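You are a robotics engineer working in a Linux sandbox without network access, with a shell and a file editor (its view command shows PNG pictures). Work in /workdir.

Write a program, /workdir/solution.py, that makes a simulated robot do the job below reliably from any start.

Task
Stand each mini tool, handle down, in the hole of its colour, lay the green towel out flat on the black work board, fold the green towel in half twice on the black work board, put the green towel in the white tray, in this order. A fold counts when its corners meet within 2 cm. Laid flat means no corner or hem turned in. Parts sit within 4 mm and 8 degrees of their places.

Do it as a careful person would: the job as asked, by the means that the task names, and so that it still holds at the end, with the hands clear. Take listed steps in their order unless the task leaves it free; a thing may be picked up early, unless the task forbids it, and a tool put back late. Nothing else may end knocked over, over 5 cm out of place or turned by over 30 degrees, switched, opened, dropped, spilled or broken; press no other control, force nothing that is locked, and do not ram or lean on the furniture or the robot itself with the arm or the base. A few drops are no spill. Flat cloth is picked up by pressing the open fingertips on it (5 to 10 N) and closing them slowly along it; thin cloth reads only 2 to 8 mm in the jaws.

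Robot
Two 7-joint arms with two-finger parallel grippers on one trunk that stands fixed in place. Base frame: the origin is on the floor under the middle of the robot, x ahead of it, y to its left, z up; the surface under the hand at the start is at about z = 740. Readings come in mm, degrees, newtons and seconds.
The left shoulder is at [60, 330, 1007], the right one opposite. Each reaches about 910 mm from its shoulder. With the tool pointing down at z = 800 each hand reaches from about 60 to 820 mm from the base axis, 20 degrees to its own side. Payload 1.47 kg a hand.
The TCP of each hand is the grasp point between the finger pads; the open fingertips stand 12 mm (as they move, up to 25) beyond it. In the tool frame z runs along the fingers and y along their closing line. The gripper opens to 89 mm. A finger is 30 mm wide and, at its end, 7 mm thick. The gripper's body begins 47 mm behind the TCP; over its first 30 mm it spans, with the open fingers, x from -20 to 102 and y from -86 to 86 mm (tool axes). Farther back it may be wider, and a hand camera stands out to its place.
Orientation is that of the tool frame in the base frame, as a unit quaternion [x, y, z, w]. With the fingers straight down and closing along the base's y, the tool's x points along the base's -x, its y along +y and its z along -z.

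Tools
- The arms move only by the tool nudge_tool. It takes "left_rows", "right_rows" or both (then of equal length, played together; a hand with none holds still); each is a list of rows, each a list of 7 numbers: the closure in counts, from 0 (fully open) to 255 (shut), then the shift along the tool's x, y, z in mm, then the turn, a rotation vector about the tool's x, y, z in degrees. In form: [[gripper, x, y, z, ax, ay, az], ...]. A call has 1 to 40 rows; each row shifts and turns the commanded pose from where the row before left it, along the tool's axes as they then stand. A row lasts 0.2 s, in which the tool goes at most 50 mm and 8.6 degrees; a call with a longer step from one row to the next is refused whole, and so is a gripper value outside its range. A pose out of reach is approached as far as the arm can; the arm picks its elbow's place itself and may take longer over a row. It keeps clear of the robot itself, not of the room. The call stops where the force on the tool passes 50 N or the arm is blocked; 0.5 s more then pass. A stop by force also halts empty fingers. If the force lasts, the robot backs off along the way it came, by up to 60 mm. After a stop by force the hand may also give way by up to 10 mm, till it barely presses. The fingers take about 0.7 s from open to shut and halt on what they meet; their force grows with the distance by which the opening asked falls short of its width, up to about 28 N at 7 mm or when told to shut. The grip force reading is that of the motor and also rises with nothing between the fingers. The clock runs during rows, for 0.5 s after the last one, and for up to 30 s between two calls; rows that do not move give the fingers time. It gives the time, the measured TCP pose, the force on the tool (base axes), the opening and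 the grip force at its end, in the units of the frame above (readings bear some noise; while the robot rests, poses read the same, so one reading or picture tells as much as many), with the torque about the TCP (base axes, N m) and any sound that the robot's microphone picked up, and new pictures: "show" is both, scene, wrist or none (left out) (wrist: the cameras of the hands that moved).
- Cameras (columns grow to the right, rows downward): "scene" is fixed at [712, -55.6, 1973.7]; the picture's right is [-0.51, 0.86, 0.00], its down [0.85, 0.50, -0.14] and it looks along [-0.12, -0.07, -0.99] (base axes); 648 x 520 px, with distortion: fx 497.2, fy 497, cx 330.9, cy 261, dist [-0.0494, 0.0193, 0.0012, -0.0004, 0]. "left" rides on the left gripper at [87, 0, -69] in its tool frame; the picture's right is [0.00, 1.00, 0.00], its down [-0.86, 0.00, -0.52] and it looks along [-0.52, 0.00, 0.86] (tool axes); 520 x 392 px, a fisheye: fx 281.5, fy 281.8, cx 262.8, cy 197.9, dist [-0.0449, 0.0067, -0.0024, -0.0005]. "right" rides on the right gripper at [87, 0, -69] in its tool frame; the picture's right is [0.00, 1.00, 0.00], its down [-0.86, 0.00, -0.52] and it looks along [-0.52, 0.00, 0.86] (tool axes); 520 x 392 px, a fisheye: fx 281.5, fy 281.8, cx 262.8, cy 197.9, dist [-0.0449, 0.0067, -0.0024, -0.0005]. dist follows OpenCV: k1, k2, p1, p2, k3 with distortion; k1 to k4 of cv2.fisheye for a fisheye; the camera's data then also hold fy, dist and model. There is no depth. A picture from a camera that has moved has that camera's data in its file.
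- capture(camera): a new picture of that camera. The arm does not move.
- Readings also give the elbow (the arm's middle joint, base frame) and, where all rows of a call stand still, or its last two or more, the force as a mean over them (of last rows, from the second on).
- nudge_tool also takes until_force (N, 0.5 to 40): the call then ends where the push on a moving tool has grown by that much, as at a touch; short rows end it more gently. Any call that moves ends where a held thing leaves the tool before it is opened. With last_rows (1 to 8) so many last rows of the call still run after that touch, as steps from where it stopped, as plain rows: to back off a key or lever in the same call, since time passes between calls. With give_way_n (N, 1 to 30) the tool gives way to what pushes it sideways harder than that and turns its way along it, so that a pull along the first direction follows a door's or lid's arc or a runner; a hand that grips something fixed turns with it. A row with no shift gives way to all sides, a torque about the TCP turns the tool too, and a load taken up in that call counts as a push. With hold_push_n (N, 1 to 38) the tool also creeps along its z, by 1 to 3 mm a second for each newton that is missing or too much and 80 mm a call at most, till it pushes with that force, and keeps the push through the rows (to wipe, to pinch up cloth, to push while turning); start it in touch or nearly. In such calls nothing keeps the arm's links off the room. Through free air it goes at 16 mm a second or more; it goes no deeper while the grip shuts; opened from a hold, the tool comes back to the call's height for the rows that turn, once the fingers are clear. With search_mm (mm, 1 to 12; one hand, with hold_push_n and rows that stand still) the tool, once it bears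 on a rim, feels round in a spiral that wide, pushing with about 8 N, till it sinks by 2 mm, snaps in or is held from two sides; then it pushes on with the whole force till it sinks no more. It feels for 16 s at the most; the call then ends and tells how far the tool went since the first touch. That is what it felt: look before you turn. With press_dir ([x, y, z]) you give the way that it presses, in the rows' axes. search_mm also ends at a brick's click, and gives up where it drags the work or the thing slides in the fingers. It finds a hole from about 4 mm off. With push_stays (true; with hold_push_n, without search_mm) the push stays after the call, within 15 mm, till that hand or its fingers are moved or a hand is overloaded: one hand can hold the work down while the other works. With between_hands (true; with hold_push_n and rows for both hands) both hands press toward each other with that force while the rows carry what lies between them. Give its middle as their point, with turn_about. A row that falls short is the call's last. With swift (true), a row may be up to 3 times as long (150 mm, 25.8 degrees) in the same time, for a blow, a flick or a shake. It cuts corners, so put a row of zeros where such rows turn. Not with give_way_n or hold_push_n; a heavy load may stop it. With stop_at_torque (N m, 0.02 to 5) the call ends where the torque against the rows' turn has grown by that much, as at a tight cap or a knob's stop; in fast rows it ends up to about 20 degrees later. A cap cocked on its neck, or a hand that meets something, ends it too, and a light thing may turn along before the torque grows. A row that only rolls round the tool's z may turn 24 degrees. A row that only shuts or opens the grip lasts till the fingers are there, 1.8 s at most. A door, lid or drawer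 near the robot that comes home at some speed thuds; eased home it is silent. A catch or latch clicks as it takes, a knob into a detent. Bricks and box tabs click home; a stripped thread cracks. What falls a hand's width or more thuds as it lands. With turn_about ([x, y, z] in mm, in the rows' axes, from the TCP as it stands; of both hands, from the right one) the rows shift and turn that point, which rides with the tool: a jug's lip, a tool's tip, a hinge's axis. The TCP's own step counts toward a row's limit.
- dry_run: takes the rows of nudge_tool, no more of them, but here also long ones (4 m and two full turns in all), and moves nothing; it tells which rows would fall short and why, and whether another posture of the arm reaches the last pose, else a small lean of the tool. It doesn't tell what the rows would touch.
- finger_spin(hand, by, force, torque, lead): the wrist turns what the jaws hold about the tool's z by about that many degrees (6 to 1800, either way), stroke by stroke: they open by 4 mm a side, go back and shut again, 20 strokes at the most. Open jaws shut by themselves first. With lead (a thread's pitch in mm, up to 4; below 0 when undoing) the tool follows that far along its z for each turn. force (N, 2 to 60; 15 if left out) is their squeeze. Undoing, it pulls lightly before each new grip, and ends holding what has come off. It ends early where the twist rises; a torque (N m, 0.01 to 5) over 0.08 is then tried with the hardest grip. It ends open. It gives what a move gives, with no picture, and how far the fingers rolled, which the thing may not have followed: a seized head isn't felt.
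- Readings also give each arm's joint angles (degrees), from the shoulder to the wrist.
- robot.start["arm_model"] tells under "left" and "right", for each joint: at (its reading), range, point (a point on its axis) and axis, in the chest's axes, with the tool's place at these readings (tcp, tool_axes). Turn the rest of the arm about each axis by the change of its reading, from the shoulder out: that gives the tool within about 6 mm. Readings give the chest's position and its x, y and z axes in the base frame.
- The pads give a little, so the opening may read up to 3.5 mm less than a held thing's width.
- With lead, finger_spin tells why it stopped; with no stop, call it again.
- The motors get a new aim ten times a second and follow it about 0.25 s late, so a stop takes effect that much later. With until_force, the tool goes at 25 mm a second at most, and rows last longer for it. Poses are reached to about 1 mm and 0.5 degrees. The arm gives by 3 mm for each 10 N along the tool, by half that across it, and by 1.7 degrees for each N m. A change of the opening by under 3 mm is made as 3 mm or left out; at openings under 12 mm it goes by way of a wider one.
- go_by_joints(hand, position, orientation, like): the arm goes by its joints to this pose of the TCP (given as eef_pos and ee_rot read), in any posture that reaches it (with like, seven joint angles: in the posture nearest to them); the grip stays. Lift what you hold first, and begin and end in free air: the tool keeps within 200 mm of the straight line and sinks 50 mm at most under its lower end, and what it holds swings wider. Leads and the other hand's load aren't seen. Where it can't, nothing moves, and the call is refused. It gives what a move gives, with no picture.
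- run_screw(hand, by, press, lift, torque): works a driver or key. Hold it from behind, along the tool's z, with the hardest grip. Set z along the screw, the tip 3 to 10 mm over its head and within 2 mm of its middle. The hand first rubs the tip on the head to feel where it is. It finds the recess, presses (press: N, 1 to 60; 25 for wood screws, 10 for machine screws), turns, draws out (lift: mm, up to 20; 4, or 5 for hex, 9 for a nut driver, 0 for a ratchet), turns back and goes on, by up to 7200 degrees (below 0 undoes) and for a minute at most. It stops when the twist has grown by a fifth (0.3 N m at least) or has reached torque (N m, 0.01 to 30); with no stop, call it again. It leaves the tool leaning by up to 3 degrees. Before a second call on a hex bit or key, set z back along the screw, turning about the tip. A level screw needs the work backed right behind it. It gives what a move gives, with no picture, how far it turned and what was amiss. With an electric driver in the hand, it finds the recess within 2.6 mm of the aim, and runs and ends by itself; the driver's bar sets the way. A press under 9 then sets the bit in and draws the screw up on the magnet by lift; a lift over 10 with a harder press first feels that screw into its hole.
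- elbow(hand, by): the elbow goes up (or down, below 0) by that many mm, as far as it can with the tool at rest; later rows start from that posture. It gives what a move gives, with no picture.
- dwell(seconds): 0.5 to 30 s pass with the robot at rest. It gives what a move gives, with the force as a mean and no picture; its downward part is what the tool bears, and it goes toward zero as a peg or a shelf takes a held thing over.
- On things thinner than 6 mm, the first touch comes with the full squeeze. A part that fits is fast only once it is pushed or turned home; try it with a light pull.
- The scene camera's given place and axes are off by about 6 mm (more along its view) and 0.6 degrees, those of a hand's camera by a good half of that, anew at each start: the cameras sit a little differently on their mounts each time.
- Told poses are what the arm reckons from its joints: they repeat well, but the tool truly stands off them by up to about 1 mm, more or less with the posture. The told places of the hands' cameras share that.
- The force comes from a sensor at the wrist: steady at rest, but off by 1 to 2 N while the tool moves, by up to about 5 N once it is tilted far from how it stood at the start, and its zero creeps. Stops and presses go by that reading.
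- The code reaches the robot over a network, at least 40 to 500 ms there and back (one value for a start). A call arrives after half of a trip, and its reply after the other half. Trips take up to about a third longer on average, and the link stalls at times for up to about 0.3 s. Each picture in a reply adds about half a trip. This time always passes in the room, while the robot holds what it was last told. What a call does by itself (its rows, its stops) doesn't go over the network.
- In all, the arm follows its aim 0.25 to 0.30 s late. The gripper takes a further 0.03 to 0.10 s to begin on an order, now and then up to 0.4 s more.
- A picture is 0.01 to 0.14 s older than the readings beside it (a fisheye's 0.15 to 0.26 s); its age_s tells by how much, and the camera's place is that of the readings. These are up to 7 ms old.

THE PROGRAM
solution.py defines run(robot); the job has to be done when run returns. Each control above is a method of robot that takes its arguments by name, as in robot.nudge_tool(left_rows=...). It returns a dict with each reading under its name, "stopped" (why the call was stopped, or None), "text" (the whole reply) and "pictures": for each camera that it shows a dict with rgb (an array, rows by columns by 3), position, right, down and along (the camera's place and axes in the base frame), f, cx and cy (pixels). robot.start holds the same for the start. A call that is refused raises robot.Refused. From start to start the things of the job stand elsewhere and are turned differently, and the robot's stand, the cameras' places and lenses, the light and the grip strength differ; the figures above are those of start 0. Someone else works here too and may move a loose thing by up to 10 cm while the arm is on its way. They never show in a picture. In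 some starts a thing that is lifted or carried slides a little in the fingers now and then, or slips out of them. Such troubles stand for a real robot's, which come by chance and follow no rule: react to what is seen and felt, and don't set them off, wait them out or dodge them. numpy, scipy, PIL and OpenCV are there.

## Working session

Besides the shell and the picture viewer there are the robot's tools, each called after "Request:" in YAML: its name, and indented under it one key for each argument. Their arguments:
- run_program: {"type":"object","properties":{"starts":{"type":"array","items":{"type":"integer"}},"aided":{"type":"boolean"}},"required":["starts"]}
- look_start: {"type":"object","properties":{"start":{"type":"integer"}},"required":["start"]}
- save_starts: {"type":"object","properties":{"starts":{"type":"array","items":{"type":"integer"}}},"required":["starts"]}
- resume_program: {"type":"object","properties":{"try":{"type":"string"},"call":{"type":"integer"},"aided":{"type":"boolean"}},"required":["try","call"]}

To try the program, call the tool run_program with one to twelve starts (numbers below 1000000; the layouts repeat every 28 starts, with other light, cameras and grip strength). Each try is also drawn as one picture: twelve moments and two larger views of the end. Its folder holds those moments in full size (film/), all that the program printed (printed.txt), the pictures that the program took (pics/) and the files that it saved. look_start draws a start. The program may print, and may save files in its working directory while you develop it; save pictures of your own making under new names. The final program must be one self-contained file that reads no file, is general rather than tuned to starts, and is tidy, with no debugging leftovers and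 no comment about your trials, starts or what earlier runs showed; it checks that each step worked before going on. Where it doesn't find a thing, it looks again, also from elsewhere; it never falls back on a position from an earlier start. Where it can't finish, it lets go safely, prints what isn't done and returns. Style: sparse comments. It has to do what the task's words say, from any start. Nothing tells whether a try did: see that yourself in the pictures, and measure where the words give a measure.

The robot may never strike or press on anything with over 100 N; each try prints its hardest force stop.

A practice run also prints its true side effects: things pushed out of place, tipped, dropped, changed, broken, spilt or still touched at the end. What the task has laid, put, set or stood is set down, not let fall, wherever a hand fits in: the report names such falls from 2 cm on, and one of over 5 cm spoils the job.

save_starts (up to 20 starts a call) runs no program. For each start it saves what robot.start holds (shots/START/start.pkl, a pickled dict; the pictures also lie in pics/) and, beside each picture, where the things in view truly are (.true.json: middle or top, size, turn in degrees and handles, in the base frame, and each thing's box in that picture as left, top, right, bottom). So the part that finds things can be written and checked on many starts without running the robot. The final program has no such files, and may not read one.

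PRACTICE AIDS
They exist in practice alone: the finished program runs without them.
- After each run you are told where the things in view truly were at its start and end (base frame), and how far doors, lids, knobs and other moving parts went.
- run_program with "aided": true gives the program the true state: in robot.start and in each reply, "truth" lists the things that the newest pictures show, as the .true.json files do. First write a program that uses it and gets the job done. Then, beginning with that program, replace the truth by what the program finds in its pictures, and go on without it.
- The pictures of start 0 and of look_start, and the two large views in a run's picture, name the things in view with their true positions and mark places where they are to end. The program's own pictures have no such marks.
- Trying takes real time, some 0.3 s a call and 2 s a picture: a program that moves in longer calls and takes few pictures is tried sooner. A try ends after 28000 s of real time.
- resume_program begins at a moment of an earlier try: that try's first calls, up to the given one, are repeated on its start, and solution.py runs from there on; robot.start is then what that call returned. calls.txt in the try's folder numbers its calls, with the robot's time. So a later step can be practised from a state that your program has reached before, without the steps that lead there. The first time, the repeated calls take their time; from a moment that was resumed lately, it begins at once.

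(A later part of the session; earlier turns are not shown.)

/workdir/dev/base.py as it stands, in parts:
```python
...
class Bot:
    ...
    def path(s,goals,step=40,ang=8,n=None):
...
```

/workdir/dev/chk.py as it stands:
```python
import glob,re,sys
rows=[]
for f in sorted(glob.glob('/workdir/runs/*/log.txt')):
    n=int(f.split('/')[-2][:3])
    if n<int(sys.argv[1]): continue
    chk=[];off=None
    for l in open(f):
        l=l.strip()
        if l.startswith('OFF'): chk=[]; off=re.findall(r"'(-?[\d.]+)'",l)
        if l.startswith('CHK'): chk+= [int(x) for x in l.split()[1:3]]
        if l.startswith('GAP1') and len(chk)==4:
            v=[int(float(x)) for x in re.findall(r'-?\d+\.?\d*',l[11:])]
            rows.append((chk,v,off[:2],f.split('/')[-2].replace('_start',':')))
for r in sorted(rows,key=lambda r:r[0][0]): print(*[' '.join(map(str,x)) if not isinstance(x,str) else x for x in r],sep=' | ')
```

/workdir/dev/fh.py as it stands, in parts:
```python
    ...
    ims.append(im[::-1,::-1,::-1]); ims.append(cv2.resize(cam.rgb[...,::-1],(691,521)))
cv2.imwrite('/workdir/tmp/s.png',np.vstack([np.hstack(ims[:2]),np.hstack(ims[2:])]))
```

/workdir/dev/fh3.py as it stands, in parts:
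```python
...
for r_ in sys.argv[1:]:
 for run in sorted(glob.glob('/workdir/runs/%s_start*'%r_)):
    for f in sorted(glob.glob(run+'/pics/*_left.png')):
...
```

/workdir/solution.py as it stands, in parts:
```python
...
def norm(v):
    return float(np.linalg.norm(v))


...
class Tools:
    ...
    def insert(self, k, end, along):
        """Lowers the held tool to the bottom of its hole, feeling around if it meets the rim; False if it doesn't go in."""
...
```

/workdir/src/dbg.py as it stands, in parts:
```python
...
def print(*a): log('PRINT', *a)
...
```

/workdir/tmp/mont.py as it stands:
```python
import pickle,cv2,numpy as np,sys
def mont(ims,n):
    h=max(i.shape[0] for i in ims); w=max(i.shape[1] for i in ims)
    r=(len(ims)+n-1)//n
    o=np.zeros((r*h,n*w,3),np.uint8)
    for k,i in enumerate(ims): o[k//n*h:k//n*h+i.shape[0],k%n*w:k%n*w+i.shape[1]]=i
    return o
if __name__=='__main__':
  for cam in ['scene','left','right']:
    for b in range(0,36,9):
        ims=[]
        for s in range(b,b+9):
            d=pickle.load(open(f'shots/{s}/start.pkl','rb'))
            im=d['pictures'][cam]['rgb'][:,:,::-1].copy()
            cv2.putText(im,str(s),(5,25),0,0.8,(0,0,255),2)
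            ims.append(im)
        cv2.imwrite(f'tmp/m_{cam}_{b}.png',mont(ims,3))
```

Request:
run_program:
  starts: [368,369,370,371,372,373,374,375,376,377,378,379]

```text
start 368: the program ran to its end; ended at 473 s after 170 calls; force stops 0; side effects: none; picture: runs/061_start368/film.png
truly, at the start (base frame, mm): mini trowel middle [485.0, 230.0, 756.0], turned 179.0 degrees; mini dibber middle [529.0, 234.0, 756.0], turned 179.0 degrees; mini rake middle [573.0, 232.0, 758.0], turned 179.0 degrees; mini brush middle [617.0, 236.0, 756.0], turned 178.0 degrees; mini spade middle [661.0, 234.0, 756.0], turned 179.0 degrees; mini lifter middle [705.0, 233.0, 756.0], turned 179.0 degrees; mini tamper middle [749.0, 238.0, 756.0], turned 179.0 degrees; mini pick middle [793.0, 232.0, 756.0], turned 180.0 degrees; green towel middle [628.0, -124.0, 749.0], its own corners [[402.0, 14.0, 741.0], [425.0, -285.0, 743.0], [846.0, -256.0, 750.0], [822.0, 44.0, 750.0]], 100% lying open; black work board top [725.0, -135.0, 749.0], turned -90.0 degrees; tray top [625.0, -460.0, 753.0], turned -90.0 degrees
truly, at the end (base frame, mm): mini trowel middle [624.0, 110.0, 827.0], turned -80.0 degrees; mini dibber middle [528.0, 77.0, 823.0], turned -80.0 degrees; mini rake middle [689.0, 112.0, 825.0], turned -80.0 degrees; mini brush middle [753.0, 111.0, 821.0], turned -80.0 degrees; mini spade middle [560.0, 109.0, 823.0], turned -80.0 degrees; mini lifter middle [721.0, 79.0, 824.0], turned -80.0 degrees; mini tamper middle [592.0, 78.0, 819.0], turned -80.0 degrees; mini pick middle [657.0, 78.0, 825.0], turned -89.0 degrees; green towel middle [621.0, -460.0, 757.0], its own corners [[514.0, -391.0, 755.0], [517.0, -390.0, 757.0],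 [519.0, -404.0, 759.0], [524.0, -393.0, 754.0]], 26% lying open; black work board top [725.0, -135.0, 749.0], turned -90.0 degrees; tray top [625.0, -460.0, 753.0], turned -90.0 degrees; white tray middle [625.0, -460.0, 764.0], turned -90.0 degrees; tube end middle [377.0, -719.0, 755.0], turned 37.0 degrees; tube end middle [333.0, -719.0, 755.0], turned 48.0 degrees; tube end middle [289.0, -719.0, 755.0], turned 37.0 degrees
truly, parts that move: light switch rocker turns from -7 (shut) to 7 (open) degrees: 7 at the start, 7 to 7 on the way, 7 at the end
Done: find the tool block
Done: stand the tools in their holes
Done: lay the towel out on the board
Done: fold the towel twice
Done: put the towel in the tray

start 369: the program ran to its end; ended at 546 s after 180 calls; force stops 0; side effects: none; picture: runs/061_start369/film.png
truly, at the start (base frame, mm): mini trowel middle [485.0, 330.0, 756.0], turned 179.0 degrees; mini dibber middle [529.0, 334.0, 756.0], turned 179.0 degrees; mini rake middle [573.0, 332.0, 758.0], turned 179.0 degrees; mini brush middle [617.0, 336.0, 756.0], turned 178.0 degrees; mini spade middle [661.0, 334.0, 756.0], turned 179.0 degrees; mini lifter middle [705.0, 333.0, 756.0], turned 179.0 degrees; mini tamper middle [749.0, 338.0, 756.0], turned 179.0 degrees; mini pick middle [793.0, 332.0, 756.0], turned 180.0 degrees; green towel middle [641.0, -12.0, 750.0], its own corners [[419.0, 132.0, 741.0], [433.0, -167.0, 751.0], [855.0, -149.0, 750.0], [839.0, 150.0, 750.0]], 100% lying open; black work board top [725.0, -35.0, 749.0], turned -90.0 degrees; tray top [625.0, -360.0, 753.0], turned -90.0 degrees; tool block middle [640.0, 193.0, 769.0], turned 0.0 degrees; black work board middle [725.0, -35.0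, 744.0], turned -90.0 degrees; white tray middle [625.0, -360.0, 764.0], turned -90.0 degrees
truly, at the end (base frame, mm): mini trowel middle [625.0, 210.0, 827.0], turned -80.0 degrees; mini dibber middle [528.0, 178.0, 823.0], turned -80.0 degrees; mini rake middle [688.0, 211.0, 825.0], turned -80.0 degrees; mini brush middle [752.0, 210.0, 821.0], turned -80.0 degrees; mini spade middle [560.0, 210.0, 823.0], turned -80.0 degrees; mini lifter middle [720.0, 178.0, 824.0], turned -81.0 degrees; mini tamper middle [592.0, 177.0, 819.0], turned -80.0 degrees; mini pick middle [656.0, 178.0, 825.0], turned -86.0 degrees; green towel middle [619.0, -356.0, 757.0], its own corners [[510.0, -291.0, 755.0], [516.0, -290.0, 758.0], [519.0, -301.0, 759.0], [516.0, -294.0, 754.0]], 28% lying open; black work board top [725.0, -35.0, 749.0], turned -90.0 degrees; tray top [625.0, -360.0, 753.0], turned -90.0 degrees; white tray middle [625.0, -360.0, 764.0], turned -90.0 degrees; tube end middle [377.0, -619.0, 755.0], turned 37.0 degrees; tube end middle [333.0, -619.0, 755.0], turned 48.0 degrees; tube end middle [289.0, -619.0, 755.0], turned 37.0 degrees; tube end middle [245.0, -619.0, 755.0], turned 48.0 degrees
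Done: find the tool block
Done: stand the tools in their holes
Done: lay the towel out on the board
Done: fold the towel twice
Done: put the towel in the tray

start 370: the program ran to its end; ended at 506 s after 174 calls; force stops 0; side effects: none; picture: runs/061_start370/film.png
truly, at the start (base frame, mm): mini trowel middle [485.0, 230.0, 756.0], turned 179.0 degrees; mini dibber middle [529.0, 234.0, 756.0], turned 179.0 degrees; mini rake middle [573.0, 232.0, 758.0], turned 179.0 degrees; mini brush middle [617.0, 236.0, 756.0], turned 178.0 degrees; mini spade middle [661.0, 234.0, 756.0], turned 179.0 degrees; mini lifter middle [705.0, 233.0, 756.0], turned 179.0 degrees; mini tamper middle [749.0, 238.0, 756.0], turned 179.0 degrees; mini pick middle [793.0, 232.0, 756.0], turned 180.0 degrees; green towel middle [669.0, -176.0, 750.0], its own corners [[460.0, -11.0, 750.0], [447.0, -311.0, 752.0], [869.0, -333.0, 750.0], [882.0, -33.0, 750.0]], 100% lying open; black work board top [725.0, -135.0, 749.0], turned -90.0 degrees; tray top [625.0, -460.0, 753.0], turned -90.0 degrees; tool block middle [640.0, 93.0, 769.0], turned 0.0 degrees; black work board middle [725.0, -135.0, 744.0], turned -90.0 degrees
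truly, at the end (base frame, mm): mini trowel middle [624.0, 110.0, 827.0], turned -81.0 degrees; mini dibber middle [528.0, 78.0, 823.0], turned -80.0 degrees; mini rake middle [688.0, 112.0, 825.0], turned -79.0 degrees; mini brush middle [753.0, 110.0, 821.0], turned -79.0 degrees; mini spade middle [560.0, 110.0, 823.0], turned -80.0 degrees; mini lifter middle [720.0, 78.0, 824.0], turned -79.0 degrees; mini tamper middle [593.0, 78.0, 819.0], turned -80.0 degrees; mini pick middle [656.0, 78.0, 825.0], turned -83.0 degrees; green towel middle [621.0, -461.0, 757.0], its own corners [[508.0, -401.0, 755.0], [513.0, -395.0, 757.0], [517.0, -410.0, 759.0], [520.0, -409.0, 754.0]], 27% lying open; black work board top [725.0, -135.0, 749.0], turned -90.0 degrees; tray top [625.0, -460.0, 753.0], turned -90.0 degrees; white tray middle [625.0, -460.0, 764.0], turned -90.0 degrees; tube end middle [377.0, -719.0, 755.0], turned 37.0 degrees; tube end middle [333.0, -719.0, 755.0], turned 48.0 degrees; tube end middle [289.0, -719.0, 755.0], turned 37.0 degrees
truly, parts that move: light switch rocker turns from -7 (shut) to 7 (open) degrees: 7 at the start, 7 to 7 on the way, 7 at the end
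Done: find the tool block
Done: stand the tools in their holes
Done: lay the towel out on the board
Done: fold the towel twice
Done: put the towel in the tray

start 371: the program ran to its end; ended at 591 s after 215 calls; force stops 0; side effects: none; picture: runs/061_start371/film.png
truly, at the start (base frame, mm): mini trowel middle [485.0, 230.0, 756.0], turned 179.0 degrees; mini dibber middle [529.0, 234.0, 756.0], turned 179.0 degrees; mini rake middle [573.0, 232.0, 758.0], turned 179.0 degrees; mini brush middle [617.0, 236.0, 756.0], turned 178.0 degrees; mini spade middle [661.0, 234.0, 756.0], turned 179.0 degrees; mini lifter middle [705.0, 233.0, 756.0], turned 179.0 degrees; mini tamper middle [749.0, 238.0, 756.0], turned 179.0 degrees; mini pick middle [793.0, 232.0, 756.0], turned 180.0 degrees; green towel middle [634.0, -102.0, 749.0], its own corners [[386.0, -10.0, 741.0], [464.0, -299.0, 752.0], [873.0, -189.0, 750.0], [792.0, 96.0, 750.0]], 100% lying open; black work board top [725.0, -135.0, 749.0], turned -90.0 degrees; tray top [625.0, -460.0, 753.0], turned -90.0 degrees; black work board middle [725.0, -135.0, 744.0], turned -90.0 degrees; tool block middle [644.0, 109.0, 770.0], turned 8.0 degrees; white tray middle [625.0, -460.0, 764.0], turned -90.0 degrees
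truly, at the end (base frame, mm): mini trowel middle [625.0, 124.0, 827.0], turned -73.0 degrees; mini dibber middle [534.0, 80.0, 823.0], turned -73.0 degrees; mini rake middle [688.0, 133.0, 825.0], turned -73.0 degrees; mini brush middle [752.0, 140.0, 821.0], turned -72.0 degrees; mini spade middle [562.0, 116.0, 823.0], turned -73.0 degrees; mini lifter middle [726.0, 104.0, 824.0], turned -73.0 degrees; mini tamper middle [597.0, 88.0, 819.0], turned -73.0 degrees; mini pick middle [661.0, 96.0, 825.0], turned -77.0 degrees; green towel middle [619.0, -458.0, 757.0], its own corners [[510.0, -389.0, 755.0], [518.0, -386.0, 758.0], [519.0, -400.0, 759.0], [519.0, -395.0, 754.0]], 28% lying open; black work board top [725.0, -135.0, 749.0], turned -90.0 degrees; tray top [625.0, -460.0, 753.0], turned -90.0 degrees; white tray middle [625.0, -460.0, 764.0], turned -90.0 degrees; tube end middle [377.0, -719.0, 755.0], turned 37.0 degrees; tube end middle [333.0, -719.0, 755.0], turned 48.0 degrees; tool block middle [644.0, 109.0, 769.0], turned 7.0 degrees; tube end middle [289.0, -719.0, 755.0], turned 37.0 degrees
truly, parts that move: light switch rocker turns from -7 (shut) to 7 (open) degrees: 7 at the start, 7 to 7 on the way, 7 at the end
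Done: find the tool block
Done: stand the tools in their holes
Done: lay the towel out on the board
Done: fold the towel twice
Done: put the towel in the tray

start 372: the program ran to its end; ended at 609 s after 213 calls; force stops 0; side effects: none; picture: runs/061_start372/film.png
truly, at the start (base frame, mm): mini trowel middle [485.0, 230.0, 756.0], turned 179.0 degrees; mini dibber middle [529.0, 234.0, 756.0], turned 179.0 degrees; mini rake middle [573.0, 232.0, 758.0], turned 179.0 degrees; mini brush middle [617.0, 236.0, 756.0], turned 178.0 degrees; mini spade middle [661.0, 234.0, 756.0], turned 179.0 degrees; mini lifter middle [705.0, 233.0, 756.0], turned 179.0 degrees; mini tamper middle [749.0, 238.0, 756.0], turned 179.0 degrees; mini pick middle [793.0, 232.0, 756.0], turned 180.0 degrees; green towel middle [680.0, -112.0, 750.0], its own corners [[480.0, 63.0, 750.0], [452.0, -236.0, 752.0], [872.0, -279.0, 750.0], [899.0, 20.0, 750.0]], 100% lying open; black work board top [725.0, -135.0, 749.0], turned -90.0 degrees; tray top [625.0, -460.0, 753.0], turned -90.0 degrees; white tray middle [625.0, -460.0, 764.0], turned -90.0 degrees; black work board middle [725.0, -135.0, 744.0], turned -90.0 degrees
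truly, at the end (base frame, mm): mini trowel middle [624.0, 110.0, 827.0], turned -80.0 degrees; mini dibber middle [529.0, 77.0, 823.0], turned -80.0 degrees; mini rake middle [689.0, 111.0, 825.0], turned -80.0 degrees; mini brush middle [753.0, 111.0, 821.0], turned -80.0 degrees; mini spade middle [562.0, 109.0, 823.0], turned -80.0 degrees; mini lifter middle [721.0, 77.0, 824.0], turned -83.0 degrees; mini tamper middle [594.0, 77.0, 819.0], turned -80.0 degrees; mini pick middle [658.0, 78.0, 825.0], turned -88.0 degrees; green towel middle [626.0, -457.0, 757.0], its own corners [[517.0, -391.0, 754.0], [520.0, -387.0, 757.0], [523.0, -405.0, 759.0], [531.0, -390.0, 754.0]], 27% lying open; black work board top [725.0, -135.0, 749.0], turned -90.0 degrees; tray top [625.0, -460.0, 753.0], turned -90.0 degrees; white tray middle [625.0, -460.0, 764.0], turned -90.0 degrees; tube end middle [377.0, -719.0, 755.0], turned 37.0 degrees; tube end middle [333.0, -719.0, 755.0], turned 48.0 degrees; tube end middle [289.0, -719.0, 755.0], turned 37.0 degrees
truly, parts that move: light switch rocker turns from -7 (shut) to 7 (open) degrees: 7 at the start, 7 to 7 on the way, 7 at the end
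Done: find the tool block
Done: stand the tools in their holes
Done: lay the towel out on the board
Done: fold the towel twice
Trying again: the finger didn't find the board's edge
Done: put the towel in the tray

start 373: the program ran to its end; ended at 614 s after 206 calls; force stops 0; side effects: none; picture: runs/061_start373/film.png
truly, at the start (base frame, mm): mini trowel middle [485.0, 230.0, 756.0], turned 179.0 degrees; mini dibber middle [529.0, 234.0, 756.0], turned 179.0 degrees; mini rake middle [573.0, 232.0, 758.0], turned 179.0 degrees; mini brush middle [617.0, 236.0, 756.0], turned 178.0 degrees; mini spade middle [661.0, 234.0, 756.0], turned 179.0 degrees; mini lifter middle [705.0, 233.0, 756.0], turned 179.0 degrees; mini tamper middle [749.0, 238.0, 756.0], turned 179.0 degrees; mini pick middle [793.0, 232.0, 756.0], turned 180.0 degrees; green towel middle [671.0, -121.0, 750.0], its own corners [[418.0, -43.0, 743.0], [513.0, -328.0, 752.0], [915.0, -195.0, 750.0], [816.0, 88.0, 750.0]], 100% lying open; black work board top [725.0, -135.0, 749.0], turned -90.0 degrees; tray top [625.0, -460.0, 753.0], turned -90.0 degrees
truly, at the end (base frame, mm): mini trowel middle [623.0, 111.0, 827.0], turned -79.0 degrees; mini dibber middle [528.0, 79.0, 823.0], turned -79.0 degrees; mini rake middle [687.0, 113.0, 825.0], turned -80.0 degrees; mini brush middle [751.0, 112.0, 821.0], turned -79.0 degrees; mini spade middle [559.0, 111.0, 823.0], turned -79.0 degrees; mini lifter middle [719.0, 80.0, 824.0], turned -79.0 degrees; mini tamper middle [591.0, 78.0, 819.0], turned -79.0 degrees; mini pick middle [656.0, 80.0, 825.0], turned -87.0 degrees; green towel middle [621.0, -457.0, 757.0], its own corners [[512.0, -390.0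, 755.0], [514.0, -390.0, 757.0], [518.0, -401.0, 759.0], [522.0, -393.0, 754.0]], 27% lying open; black work board top [725.0, -135.0, 749.0], turned -90.0 degrees; tray top [625.0, -460.0, 753.0], turned -90.0 degrees; white tray middle [625.0, -460.0, 764.0], turned -90.0 degrees; tube end middle [377.0, -719.0, 755.0], turned 37.0 degrees; tube end middle [333.0, -719.0, 755.0], turned 48.0 degrees; tube end middle [289.0, -719.0, 755.0], turned 37.0 degrees
Done: find the tool block
Done: stand the tools in their holes
Done: lay the towel out on the board
Done: fold the towel twice
Done: put the towel in the tray

start 374: the program ran to its end; ended at 510 s after 173 calls; force stops 0; side effects: none; picture: runs/061_start374/film.png
truly, at the start (base frame, mm): mini trowel middle [485.0, 230.0, 756.0], turned 179.0 degrees; mini dibber middle [529.0, 234.0, 756.0], turned 179.0 degrees; mini rake middle [573.0, 232.0, 758.0], turned 179.0 degrees; mini brush middle [617.0, 236.0, 756.0], turned 178.0 degrees; mini spade middle [661.0, 233.0, 756.0], turned 179.0 degrees; mini lifter middle [705.0, 233.0, 756.0], turned 179.0 degrees; mini tamper middle [749.0, 237.0, 756.0], turned 179.0 degrees; mini pick middle [793.0, 232.0, 756.0], turned 180.0 degrees; green towel middle [663.0, -121.0, 750.0], its own corners [[440.0, 25.0, 750.0], [454.0, -275.0, 752.0], [876.0, -261.0, 750.0], [863.0, 39.0, 750.0]], 100% lying open; black work board top [725.0, -135.0, 749.0], turned -90.0 degrees; tray top [625.0, -460.0, 753.0], turned -90.0 degrees; black work board middle [725.0, -135.0, 744.0], turned -90.0 degrees; white tray middle [625.0, -460.0, 764.0], turned -90.0 degrees; tool block middle [640.0, 93.0, 769.0], turned 0.0 degrees
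truly, at the end (base frame, mm): mini trowel middle [625.0, 110.0, 827.0], turned -80.0 degrees; mini dibber middle [529.0, 77.0, 823.0], turned -82.0 degrees; mini rake middle [689.0, 111.0, 825.0], turned -82.0 degrees; mini brush middle [753.0, 110.0, 821.0], turned -80.0 degrees; mini spade middle [561.0, 110.0, 823.0], turned -81.0 degrees; mini lifter middle [721.0, 78.0, 824.0], turned -82.0 degrees; mini tamper middle [593.0, 78.0, 819.0], turned -81.0 degrees; mini pick middle [657.0, 77.0, 825.0], turned -84.0 degrees; green towel middle [620.0, -459.0, 756.0], its own corners [[513.0, -392.0, 755.0], [518.0, -389.0, 757.0], [520.0, -402.0, 759.0], [518.0, -397.0, 754.0]], 28% lying open; black work board top [725.0, -135.0, 749.0], turned -90.0 degrees; tray top [625.0, -460.0, 753.0], turned -90.0 degrees; white tray middle [625.0, -460.0, 764.0], turned -90.0 degrees; tube end middle [377.0, -719.0, 755.0], turned 37.0 degrees; tube end middle [333.0, -719.0, 755.0], turned 48.0 degrees; tube end middle [289.0, -719.0, 755.0], turned 37.0 degrees
Done: find the tool block
Done: stand the tools in their holes
Done: lay the towel out on the board
Done: fold the towel twice
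Done: put the towel in the tray

start 375: the program ran to its end; ended at 559 s after 178 calls; force stops 0; side effects: none; picture: runs/061_start375/film.png
truly, at the start (base frame, mm): mini trowel middle [485.0, 230.0, 756.0], turned 179.0 degrees; mini dibber middle [529.0, 234.0, 756.0], turned 179.0 degrees; mini rake middle [573.0, 232.0, 758.0], turned 179.0 degrees; mini brush middle [617.0, 236.0, 756.0], turned 178.0 degrees; mini spade middle [661.0, 233.0, 756.0], turned 179.0 degrees; mini lifter middle [705.0, 233.0, 756.0], turned 179.0 degrees; mini tamper middle [749.0, 237.0, 756.0], turned 179.0 degrees; mini pick middle [793.0, 232.0, 756.0], turned 180.0 degrees; green towel middle [680.0, -180.0, 750.0], its own corners [[477.0, -7.0, 750.0], [453.0, -307.0, 752.0], [874.0, -345.0, 750.0], [898.0, -46.0, 750.0]], 100% lying open; black work board top [725.0, -135.0, 749.0], turned -90.0 degrees; tray top [625.0, -460.0, 753.0], turned -90.0 degrees; tool block middle [640.0, 93.0, 769.0], turned 0.0 degrees
truly, at the end (base frame, mm): mini trowel middle [624.0, 110.0, 827.0], turned -80.0 degrees; mini dibber middle [529.0, 78.0, 823.0], turned -80.0 degrees; mini rake middle [688.0, 111.0, 825.0], turned -80.0 degrees; mini brush middle [753.0, 109.0, 821.0], turned -80.0 degrees; mini spade middle [561.0, 110.0, 823.0], turned -80.0 degrees; mini lifter middle [720.0, 78.0, 824.0], turned -80.0 degrees; mini tamper middle [593.0, 77.0, 819.0], turned -78.0 degrees; mini pick middle [657.0, 78.0, 825.0], turned -88.0 degrees; green towel middle [621.0, -456.0, 757.0], its own corners [[513.0, -390.0, 755.0], [518.0, -390.0, 757.0], [520.0, -401.0, 759.0], [519.0, -393.0, 754.0]], 27% lying open; black work board top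 [725.0, -135.0, 749.0], turned -90.0 degrees; tray top [625.0, -460.0, 753.0], turned -90.0 degrees; white tray middle [625.0, -460.0, 764.0], turned -90.0 degrees; tube end middle [377.0, -719.0, 755.0], turned 37.0 degrees; tube end middle [333.0, -719.0, 755.0], turned 48.0 degrees; tube end middle [289.0, -719.0, 755.0], turned 37.0 degrees
truly, parts that move: light switch rocker turns from -7 (shut) to 7 (open) degrees: 7 at the start, 7 to 7 on the way, 7 at the end
Done: find the tool block
Done: stand the tools in their holes
Done: lay the towel out on the board
Done: fold the towel twice
Done: put the towel in the tray

start 376: the program ran to its end; ended at 539 s after 177 calls; force stops 0; side effects: none; picture: runs/061_start376/film.png
truly, at the start (base frame, mm): mini trowel middle [485.0, 130.0, 756.0], turned 179.0 degrees; mini dibber middle [529.0, 134.0, 756.0], turned 179.0 degrees; mini rake middle [573.0, 132.0, 758.0], turned 179.0 degrees; mini brush middle [617.0, 136.0, 756.0], turned 178.0 degrees; mini spade middle [661.0, 134.0, 756.0], turned 179.0 degrees; mini lifter middle [705.0, 133.0, 756.0], turned 179.0 degrees; mini tamper middle [749.0, 138.0, 756.0], turned 179.0 degrees; mini pick middle [793.0, 132.0, 756.0], turned 180.0 degrees; green towel middle [725.0, -255.0, 750.0], its own corners [[531.0, -73.0, 750.0], [492.0, -370.0, 752.0], [911.0, -429.0, 750.0], [949.0, -132.0, 750.0]], 100% lying open; black work board top [725.0, -235.0, 749.0], turned -90.0 degrees; tray top [625.0, -560.0, 753.0], turned -90.0 degrees; tool block middle [640.0, -7.0, 769.0], turned 0.0 degrees
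truly, at the end (base frame, mm): mini trowel middle [624.0, 9.0, 827.0], turned -79.0 degrees; mini dibber middle [528.0, -22.0, 823.0], turned -78.0 degrees; mini rake middle [688.0, 11.0, 825.0], turned -79.0 degrees; mini brush middle [753.0, 10.0, 821.0], turned -80.0 degrees; mini spade middle [560.0, 10.0, 823.0], turned -80.0 degrees; mini lifter middle [720.0, -22.0, 824.0], turned -80.0 degrees; mini tamper middle [592.0, -22.0, 819.0], turned -84.0 degrees; mini pick middle [656.0, -22.0, 825.0], turned -94.0 degrees; green towel middle [628.0, -556.0, 758.0], its own corners [[513.0, -496.0, 754.0], [520.0, -494.0, 757.0], [523.0, -511.0, 759.0], [530.0, -495.0, 754.0]], 27% lying open; black work board top [725.0, -235.0, 749.0], turned -90.0 degrees; tray top [625.0, -560.0, 753.0], turned -90.0 degrees; white tray middle [625.0, -560.0, 764.0], turned -90.0 degrees
truly, parts that move: light switch rocker turns from -7 (shut) to 7 (open) degrees: 7 at the start, 7 to 7 on the way, 7 at the end
Done: find the tool block
Done: stand the tools in their holes
Done: lay the towel out on the board
Done: fold the towel twice
Done: put the towel in the tray

start 377: the program ran to its end; ended at 493 s after 183 calls; force stops 0; side effects: none; picture: runs/061_start377/film.png
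truly, at the start (base frame, mm): mini trowel middle [485.0, 230.0, 756.0], turned 179.0 degrees; mini dibber middle [529.0, 234.0, 756.0], turned 179.0 degrees; mini rake middle [573.0, 232.0, 758.0], turned 179.0 degrees; mini brush middle [617.0, 236.0, 756.0], turned 178.0 degrees; mini spade middle [661.0, 234.0, 756.0], turned 179.0 degrees; mini lifter middle [705.0, 233.0, 756.0], turned 179.0 degrees; mini tamper middle [749.0, 238.0, 756.0], turned 179.0 degrees; mini pick middle [793.0, 232.0, 756.0], turned 180.0 degrees; green towel middle [654.0, -160.0, 750.0], its own corners [[422.0, -30.0, 744.0], [456.0, -328.0, 752.0], [876.0, -284.0, 750.0], [842.0, 14.0, 750.0]], 100% lying open; black work board top [725.0, -135.0, 749.0], turned -90.0 degrees; tray top [625.0, -460.0, 753.0], turned -90.0 degrees; white tray middle [625.0, -460.0, 764.0], turned -90.0 degrees
truly, at the end (base frame, mm): mini trowel middle [623.0, 108.0, 827.0], turned -79.0 degrees; mini dibber middle [528.0, 76.0, 823.0], turned -78.0 degrees; mini rake middle [687.0, 109.0, 825.0], turned -78.0 degrees; mini brush middle [751.0, 109.0, 821.0], turned -79.0 degrees; mini spade middle [559.0, 109.0, 823.0], turned -79.0 degrees; mini lifter middle [720.0, 76.0, 824.0], turned -78.0 degrees; mini tamper middle [592.0, 76.0, 819.0], turned -79.0 degrees; mini pick middle [656.0, 76.0, 825.0], turned -86.0 degrees; green towel middle [620.0, -460.0, 757.0], its own corners [[512.0, -393.0, 754.0], [514.0, -391.0, 758.0], [518.0, -407.0, 759.0], [522.0, -397.0, 754.0]], 27% lying open; black work board top [725.0, -135.0, 749.0], turned -90.0 degrees; tray top [625.0, -460.0, 753.0], turned -90.0 degrees; white tray middle [625.0, -460.0, 764.0], turned -90.0 degrees; tube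 end middle [377.0, -719.0, 755.0], turned 37.0 degrees; tube end middle [333.0, -719.0, 755.0], turned 48.0 degrees; tube end middle [289.0, -719.0, 755.0], turned 37.0 degrees
truly, parts that move: light switch rocker turns from -7 (shut) to 7 (open) degrees: 7 at the start, 7 to 7 on the way, 7 at the end
Done: find the tool block
Done: stand the tools in their holes
Done: lay the towel out on the board
Done: fold the towel twice
Done: put the towel in the tray

start 378: the program ran to its end; ended at 571 s after 215 calls; force stops 0; side effects: none; picture: runs/061_start378/film.png
truly, at the start (base frame, mm): mini trowel middle [485.0, 130.0, 756.0], turned 179.0 degrees; mini dibber middle [529.0, 134.0, 756.0], turned 179.0 degrees; mini rake middle [573.0, 132.0, 758.0], turned 179.0 degrees; mini brush middle [617.0, 136.0, 756.0], turned 178.0 degrees; mini spade middle [661.0, 133.0, 756.0], turned 179.0 degrees; mini lifter middle [705.0, 133.0, 756.0], turned 179.0 degrees; mini tamper middle [749.0, 137.0, 756.0], turned 179.0 degrees; mini pick middle [793.0, 132.0, 756.0], turned 179.0 degrees; green towel middle [643.0, -218.0, 750.0], its own corners [[398.0, -121.0, 741.0], [470.0, -411.0, 752.0], [880.0, -310.0, 750.0], [804.0, -22.0, 750.0]], 100% lying open; black work board top [725.0, -235.0, 749.0], turned -90.0 degrees; tray top [625.0, -560.0, 753.0], turned -90.0 degrees; tool block middle [638.0, -11.0, 770.0], turned -2.0 degrees
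truly, at the end (base frame, mm): mini trowel middle [624.0, 9.0, 827.0], turned -85.0 degrees; mini dibber middle [526.0, -19.0, 823.0], turned -85.0 degrees; mini rake middle [687.0, 7.0, 825.0], turned -86.0 degrees; mini brush middle [751.0, 3.0, 821.0], turned -86.0 degrees; mini spade middle [560.0, 12.0, 823.0], turned -84.0 degrees; mini lifter middle [718.0, -28.0, 824.0], turned -84.0 degrees; mini tamper middle [590.0, -22.0, 819.0], turned -89.0 degrees; mini pick middle [653.0, -26.0, 825.0], turned -99.0 degrees; green towel middle [621.0, -554.0, 757.0], its own corners [[507.0, -494.0, 754.0], [511.0, -494.0, 756.0], [517.0, -506.0, 759.0], [522.0, -493.0, 754.0]], 28% lying open; black work board top [725.0, -235.0, 749.0], turned -90.0 degrees; tray top [625.0, -560.0, 753.0], turned -90.0 degrees; white tray middle [625.0, -560.0, 764.0], turned -90.0 degrees
Done: find the tool block
Done: stand the tools in their holes
Done: lay the towel out on the board
Done: fold the towel twice
Done: put the towel in the tray

start 379: the program ran to its end; ended at 504 s after 179 calls; force stops 0; side effects: none; picture: runs/061_start379/film.png
truly, at the start (base frame, mm): mini trowel middle [485.0, 180.0, 756.0], turned 179.0 degrees; mini dibber middle [529.0, 184.0, 756.0], turned 179.0 degrees; mini rake middle [573.0, 182.0, 758.0], turned 179.0 degrees; mini brush middle [617.0, 186.0, 756.0], turned 178.0 degrees; mini spade middle [661.0, 184.0, 756.0], turned 179.0 degrees; mini lifter middle [705.0, 183.0, 756.0], turned 179.0 degrees; mini tamper middle [749.0, 188.0, 756.0], turned 179.0 degrees; mini pick middle [793.0, 182.0, 756.0], turned 180.0 degrees; green towel middle [706.0, -193.0, 750.0], its own corners [[494.0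, -31.0, 750.0], [486.0, -331.0, 752.0], [908.0, -348.0, 750.0], [917.0, -47.0, 750.0]], 100% lying open; black work board top [725.0, -185.0, 749.0], turned -90.0 degrees; tray top [625.0, -510.0, 753.0], turned -90.0 degrees
truly, at the end (base frame, mm): mini trowel middle [625.0, 60.0, 827.0], turned -80.0 degrees; mini dibber middle [529.0, 29.0, 823.0], turned -80.0 degrees; mini rake middle [689.0, 61.0, 825.0], turned -80.0 degrees; mini brush middle [752.0, 60.0, 821.0], turned -81.0 degrees; mini spade middle [560.0, 61.0, 823.0], turned -80.0 degrees; mini lifter middle [721.0, 29.0, 824.0], turned -81.0 degrees; mini tamper middle [593.0, 29.0, 819.0], turned -79.0 degrees; mini pick middle [657.0, 28.0, 825.0], turned -90.0 degrees; green towel middle [621.0, -506.0, 756.0], its own corners [[511.0, -444.0, 755.0], [517.0, -440.0, 758.0], [520.0, -452.0, 759.0], [517.0, -447.0, 754.0]], 27% lying open; black work board top [725.0, -185.0, 749.0], turned -90.0 degrees; tray top [625.0, -510.0, 753.0], turned -90.0 degrees; white tray middle [625.0, -510.0, 764.0], turned -90.0 degrees
truly, parts that move: light switch rocker turns from -7 (shut) to 7 (open) degrees: 7 at the start, 7 to 7 on the way, 7 at the end
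Done: find the tool block
Done: stand the tools in their holes
Done: lay the towel out on the board
Done: fold the towel twice
Done: put the towel in the tray
```

```bash
cd /workdir; cmp solution.py final_v4.py && echo same; python3 - <<'E'
import numpy as np, itertools
C={368:[[514,-391,755],[517,-390,757],[519,-404,759],[524,-393,754]],
369:[[510,-291,755],[516,-290,758],[519,-301,759],[516,-294,754]],
370:[[508,-401,755],[513,-395,757],[517,-410,759],[520,-409,754]],
371:[[510,-389,755],[518,-386,758],[519,-400,759],[519,-395,754]],
372:[[517,-391,754],[520,-387,757],[523,-405,759],[531,-390,754]],
373:[[512,-390,755],[514,-390,757],[518,-401,759],[522,-393,754]],
374:[[513,-392,755],[518,-389,757],[520,-402,759],[518,-397,754]],
375:[[513,-390,755],[518,-390,757],[520,-401,759],[519,-393,754]],
376:[[513,-496,754],[520,-494,757],[523,-511,759],[530,-495,754]],
377:[[512,-393,754],[514,-391,758],[518,-407,759],[522,-397,754]],
378:[[507,-494,754],[511,-494,756],[517,-506,759],[522,-493,754]],
379:[[511,-444,755],[517,-440,758],[520,-452,759],[517,-447,754]]}
for k,c in C.items():
    c=np.array(c,float); d={(i,j):np.linalg.norm(c[i]-c[j]) for i,j in itertools.combinations(range(4),2)}
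    m=max(d,key=d.get); print(k,'max %.1f'%d[m],m,(c-c[3])[:3,:2].astype(int).tolist())
E
cat > dev/ends.py <<'E'
import sys,glob,cv2,os
sys.path.insert(0,'/workdir/tmp')
from mont import mont
ims=[]
for d in sorted(glob.glob('/workdir/runs/%s_start*'%sys.argv[1])):
    f=sorted(glob.glob(d+'/film/*'))[-1]; im=cv2.imread(f); im=cv2.resize(im,(480,int(480*im.shape[0]/im.shape[1])),interpolation=cv2.INTER_AREA)
    cv2.putText(im,d[-3:],(5,40),0,.8,(0,0,255),2); ims.append(im)
cv2.imwrite('/workdir/tmp/s.png',mont(ims,4))
E
python3 dev/ends.py 061; ls runs/061_start368/film
```

```text
same
368 max 14.5 (0, 2) [[-10, 2], [-7, 3], [-5, -11]]
369 max 14.0 (0, 2) [[-6, 3], [0, 4], [3, -7]]
370 max 15.9 (1, 3) [[-12, 8], [-7, 14], [-3, -1]]
371 max 14.8 (0, 2) [[-9, 6], [-1, 9], [0, -5]]
372 max 18.4 (1, 2) [[-14, -1], [-11, 3], [-8, -15]]
373 max 13.2 (0, 2) [[-10, 3], [-8, 3], [-4, -8]]
374 max 13.3 (1, 2) [[-5, 5], [0, 8], [2, -5]]
375 max 13.6 (0, 2) [[-6, 3], [-1, 3], [1, -8]]
376 max 18.7 (0, 2) [[-17, -1], [-10, 1], [-7, -16]]
377 max 16.5 (1, 2) [[-10, 4], [-8, 6], [-4, -10]]
378 max 16.4 (0, 2) [[-15, -1], [-11, -1], [-5, -13]]
379 max 12.7 (0, 2) [[-6, 3], [0, 7], [3, -5]]
00_0s.png
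01_28s.png
02_52s.png
03_78s.png
04_102s.png
05_129s.png
06_153s.png
07_198s.png
08_247s.png
09_310s.png
10_391s.png
11_473s.png
```

View /workdir/runs/061_start376/film.png

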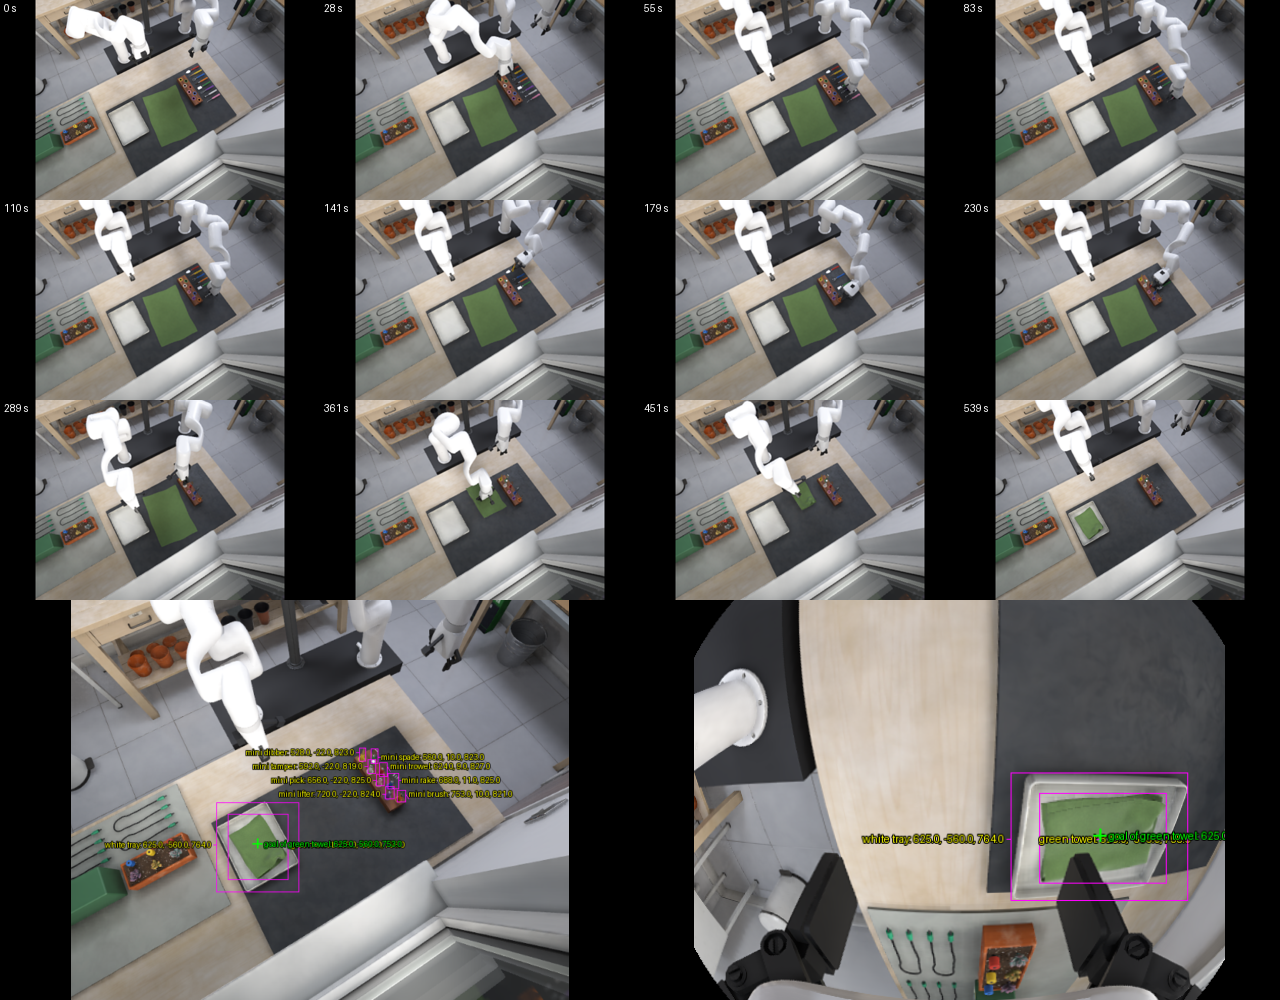

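```bash
cd /workdir; python3 dev/chk.py 44 | awk -F'|' '{print $1"|"$2"|"$3"|"$4}' | cut -c1-90 | sort -t'|' -k3,3 | head -70
```

```text
-3 -11 0 -8 | 12 -9 5 -8 211 203 306 296 | -0.0 -2.2 | 049:306
2 -4 -1 -5 | 6 -2 -3 -2 210 203 301 292 | -0.1 -1.0 | 053:340
-3 -1 3 1 | 10 -2 5 -2 212 211 301 307 | -0.1 -1.1 | 048:300
-4 -1 1 0 | 9 -4 6 -4 211 211 301 307 | -0.1 -1.8 | 053:333
-3 -2 3 -1 | 10 -4 3 -4 209 210 300 304 | -0.3 -2.2 | 053:343
-7 -3 -3 -3 | 8 -5 5 -5 208 212 301 308 | -0.4 -0.1 | 048:284
-5 -6 2 -4 | 0 -12 6 -12 191 205 309 311 | -0.4 -0.8 | 049:307
-3 -1 6 1 | 5 -5 4 -6 206 211 300 304 | -0.4 1.0 | 049:310
5 -3 18 -2 | 3 0 -6 -51 207 189 296 297 | -0.4 2.5 | 045:261
-1 -3 -2 -1 | 9 -4 5 -4 209 213 301 309 | -0.5 -0.5 | 053:334
-1 -5 3 -3 | 9 -4 4 -4 212 211 302 307 | -0.5 0.0 | 045:256
7 -5 8 -5 | 7 -4 4 -5 209 212 301 309 | -0.5 0.6 | 053:338
0 -5 2 -3 | 7 -5 5 -5 210 212 298 305 | -0.6 1.4 | 048:301
-3 -2 2 1 | 9 -3 5 -3 211 213 301 308 | -0.8 -1.5 | 053:342
0 -4 2 -2 | 10 -3 3 -4 209 211 300 307 | -1.0 0.6 | 053:332
-6 -2 2 -1 | 9 -4 4 -4 211 208 299 306 | -1.0 2.7 | 049:302
-4 -1 2 -1 | 11 -3 5 -3 212 213 301 309 | -1.1 0.1 | 049:312
-5 -1 3 1 | 9 -4 4 -3 211 213 302 305 | -1.5 -1.3 | 049:313
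-8 -1 -1 1 | 11 -3 4 -3 210 214 301 310 | -1.5 0.8 | 045:266
-2 -1 2 0 | 12 -3 3 -3 208 211 299 304 | -2.7 -2.3 | 053:336
-7 0 0 1 | 9 -4 5 -4 213 214 300 307 | 0.0 -0.8 | 049:305
-2 -2 2 0 | 10 -3 3 -3 212 210 300 308 | 0.1 -0.7 | 048:297
-9 1 -1 2 | 8 -4 6 -4 190 213 301 311 | 0.1 -1.3 | 048:298
-1 -1 5 0 | 10 -3 3 -3 211 211 301 306 | 0.2 0.5 | 045:252
-8 1 3 1 | 13 -1 -8 -1 211 207 300 292 | 0.3 0.3 | 045:254
1 -4 1 -3 | 0 -10 7 -11 190 204 309 312 | 0.3 1.1 | 048:286
2 -5 2 -3 | 13 -3 2 -3 211 211 300 305 | 0.6 1.1 | 053:335
-6 0 0 1 | 6 -4 5 -3 208 212 299 301 | 0.9 -0.4 | 048:282
-2 -3 2 0 | 9 -4 6 -3 209 216 301 310 | 0.9 1.5 | 048:299
-5 1 1 0 | 10 -2 3 -2 213 212 300 307 | 1.0 -1.0 | 049:304
-6 -3 -2 -2 | 8 -4 5 -4 211 210 303 309 | 1.1 0.1 | 053:337
-6 -2 1 0 | 6 -5 3 -6 210 210 300 307 | 1.3 0.9 | 049:308
-2 -1 2 -1 | 10 -3 5 -3 212 212 301 308 | 1.4 -1.3 | 045:260
0 -4 1 -3 | 8 -5 6 -4 213 210 302 310 | 1.5 -0.5 | 053:341
-4 -3 -2 -2 | 7 -6 10 -4 209 213 301 308 | 1.5 0.7 | 045:258
5 -8 -2 -8 | 1 -9 6 -9 192 207 307 312 | 1.7 -1.6 | 049:303
-4 0 4 0 | 6 -6 6 -6 191 212 300 311 | 1.7 0.2 | 048:293
-1 -1 6 0 | 7 -4 4 -4 209 213 300 308 | 1.9 1.1 | 049:309
5 -6 2 -5 | 9 -3 2 -2 210 211 300 307 | 2.1 0.5 | 048:290
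-8 0 1 0 | 8 -6 5 -6 210 214 301 304 | 2.4 0.0 | 049:311
0 -6 -2 -7 | 5 -7 7 -6 208 213 299 307 | 2.6 -0.3 | 045:264
-2 -3 4 -1 | 2 -11 11 -10 192 201 299 302 | 2.6 0.8 | 045:268
-3 -2 2 -1 | 7 -7 9 -6 212 212 300 310 | 2.8 2.6 | 045:255
-3 -2 5 -2 | 8 -5 6 -5 211 209 298 307 | 3.0 0.4 | 048:292
-9 2 3 2 | 8 -4 4 -3 210 214 300 308 | 4.4 4.8 | 048:281
-1 -5 0 -3 | 11 -3 5 -3 210 213 298 309 | 6.9 4.0 | 053:339
```

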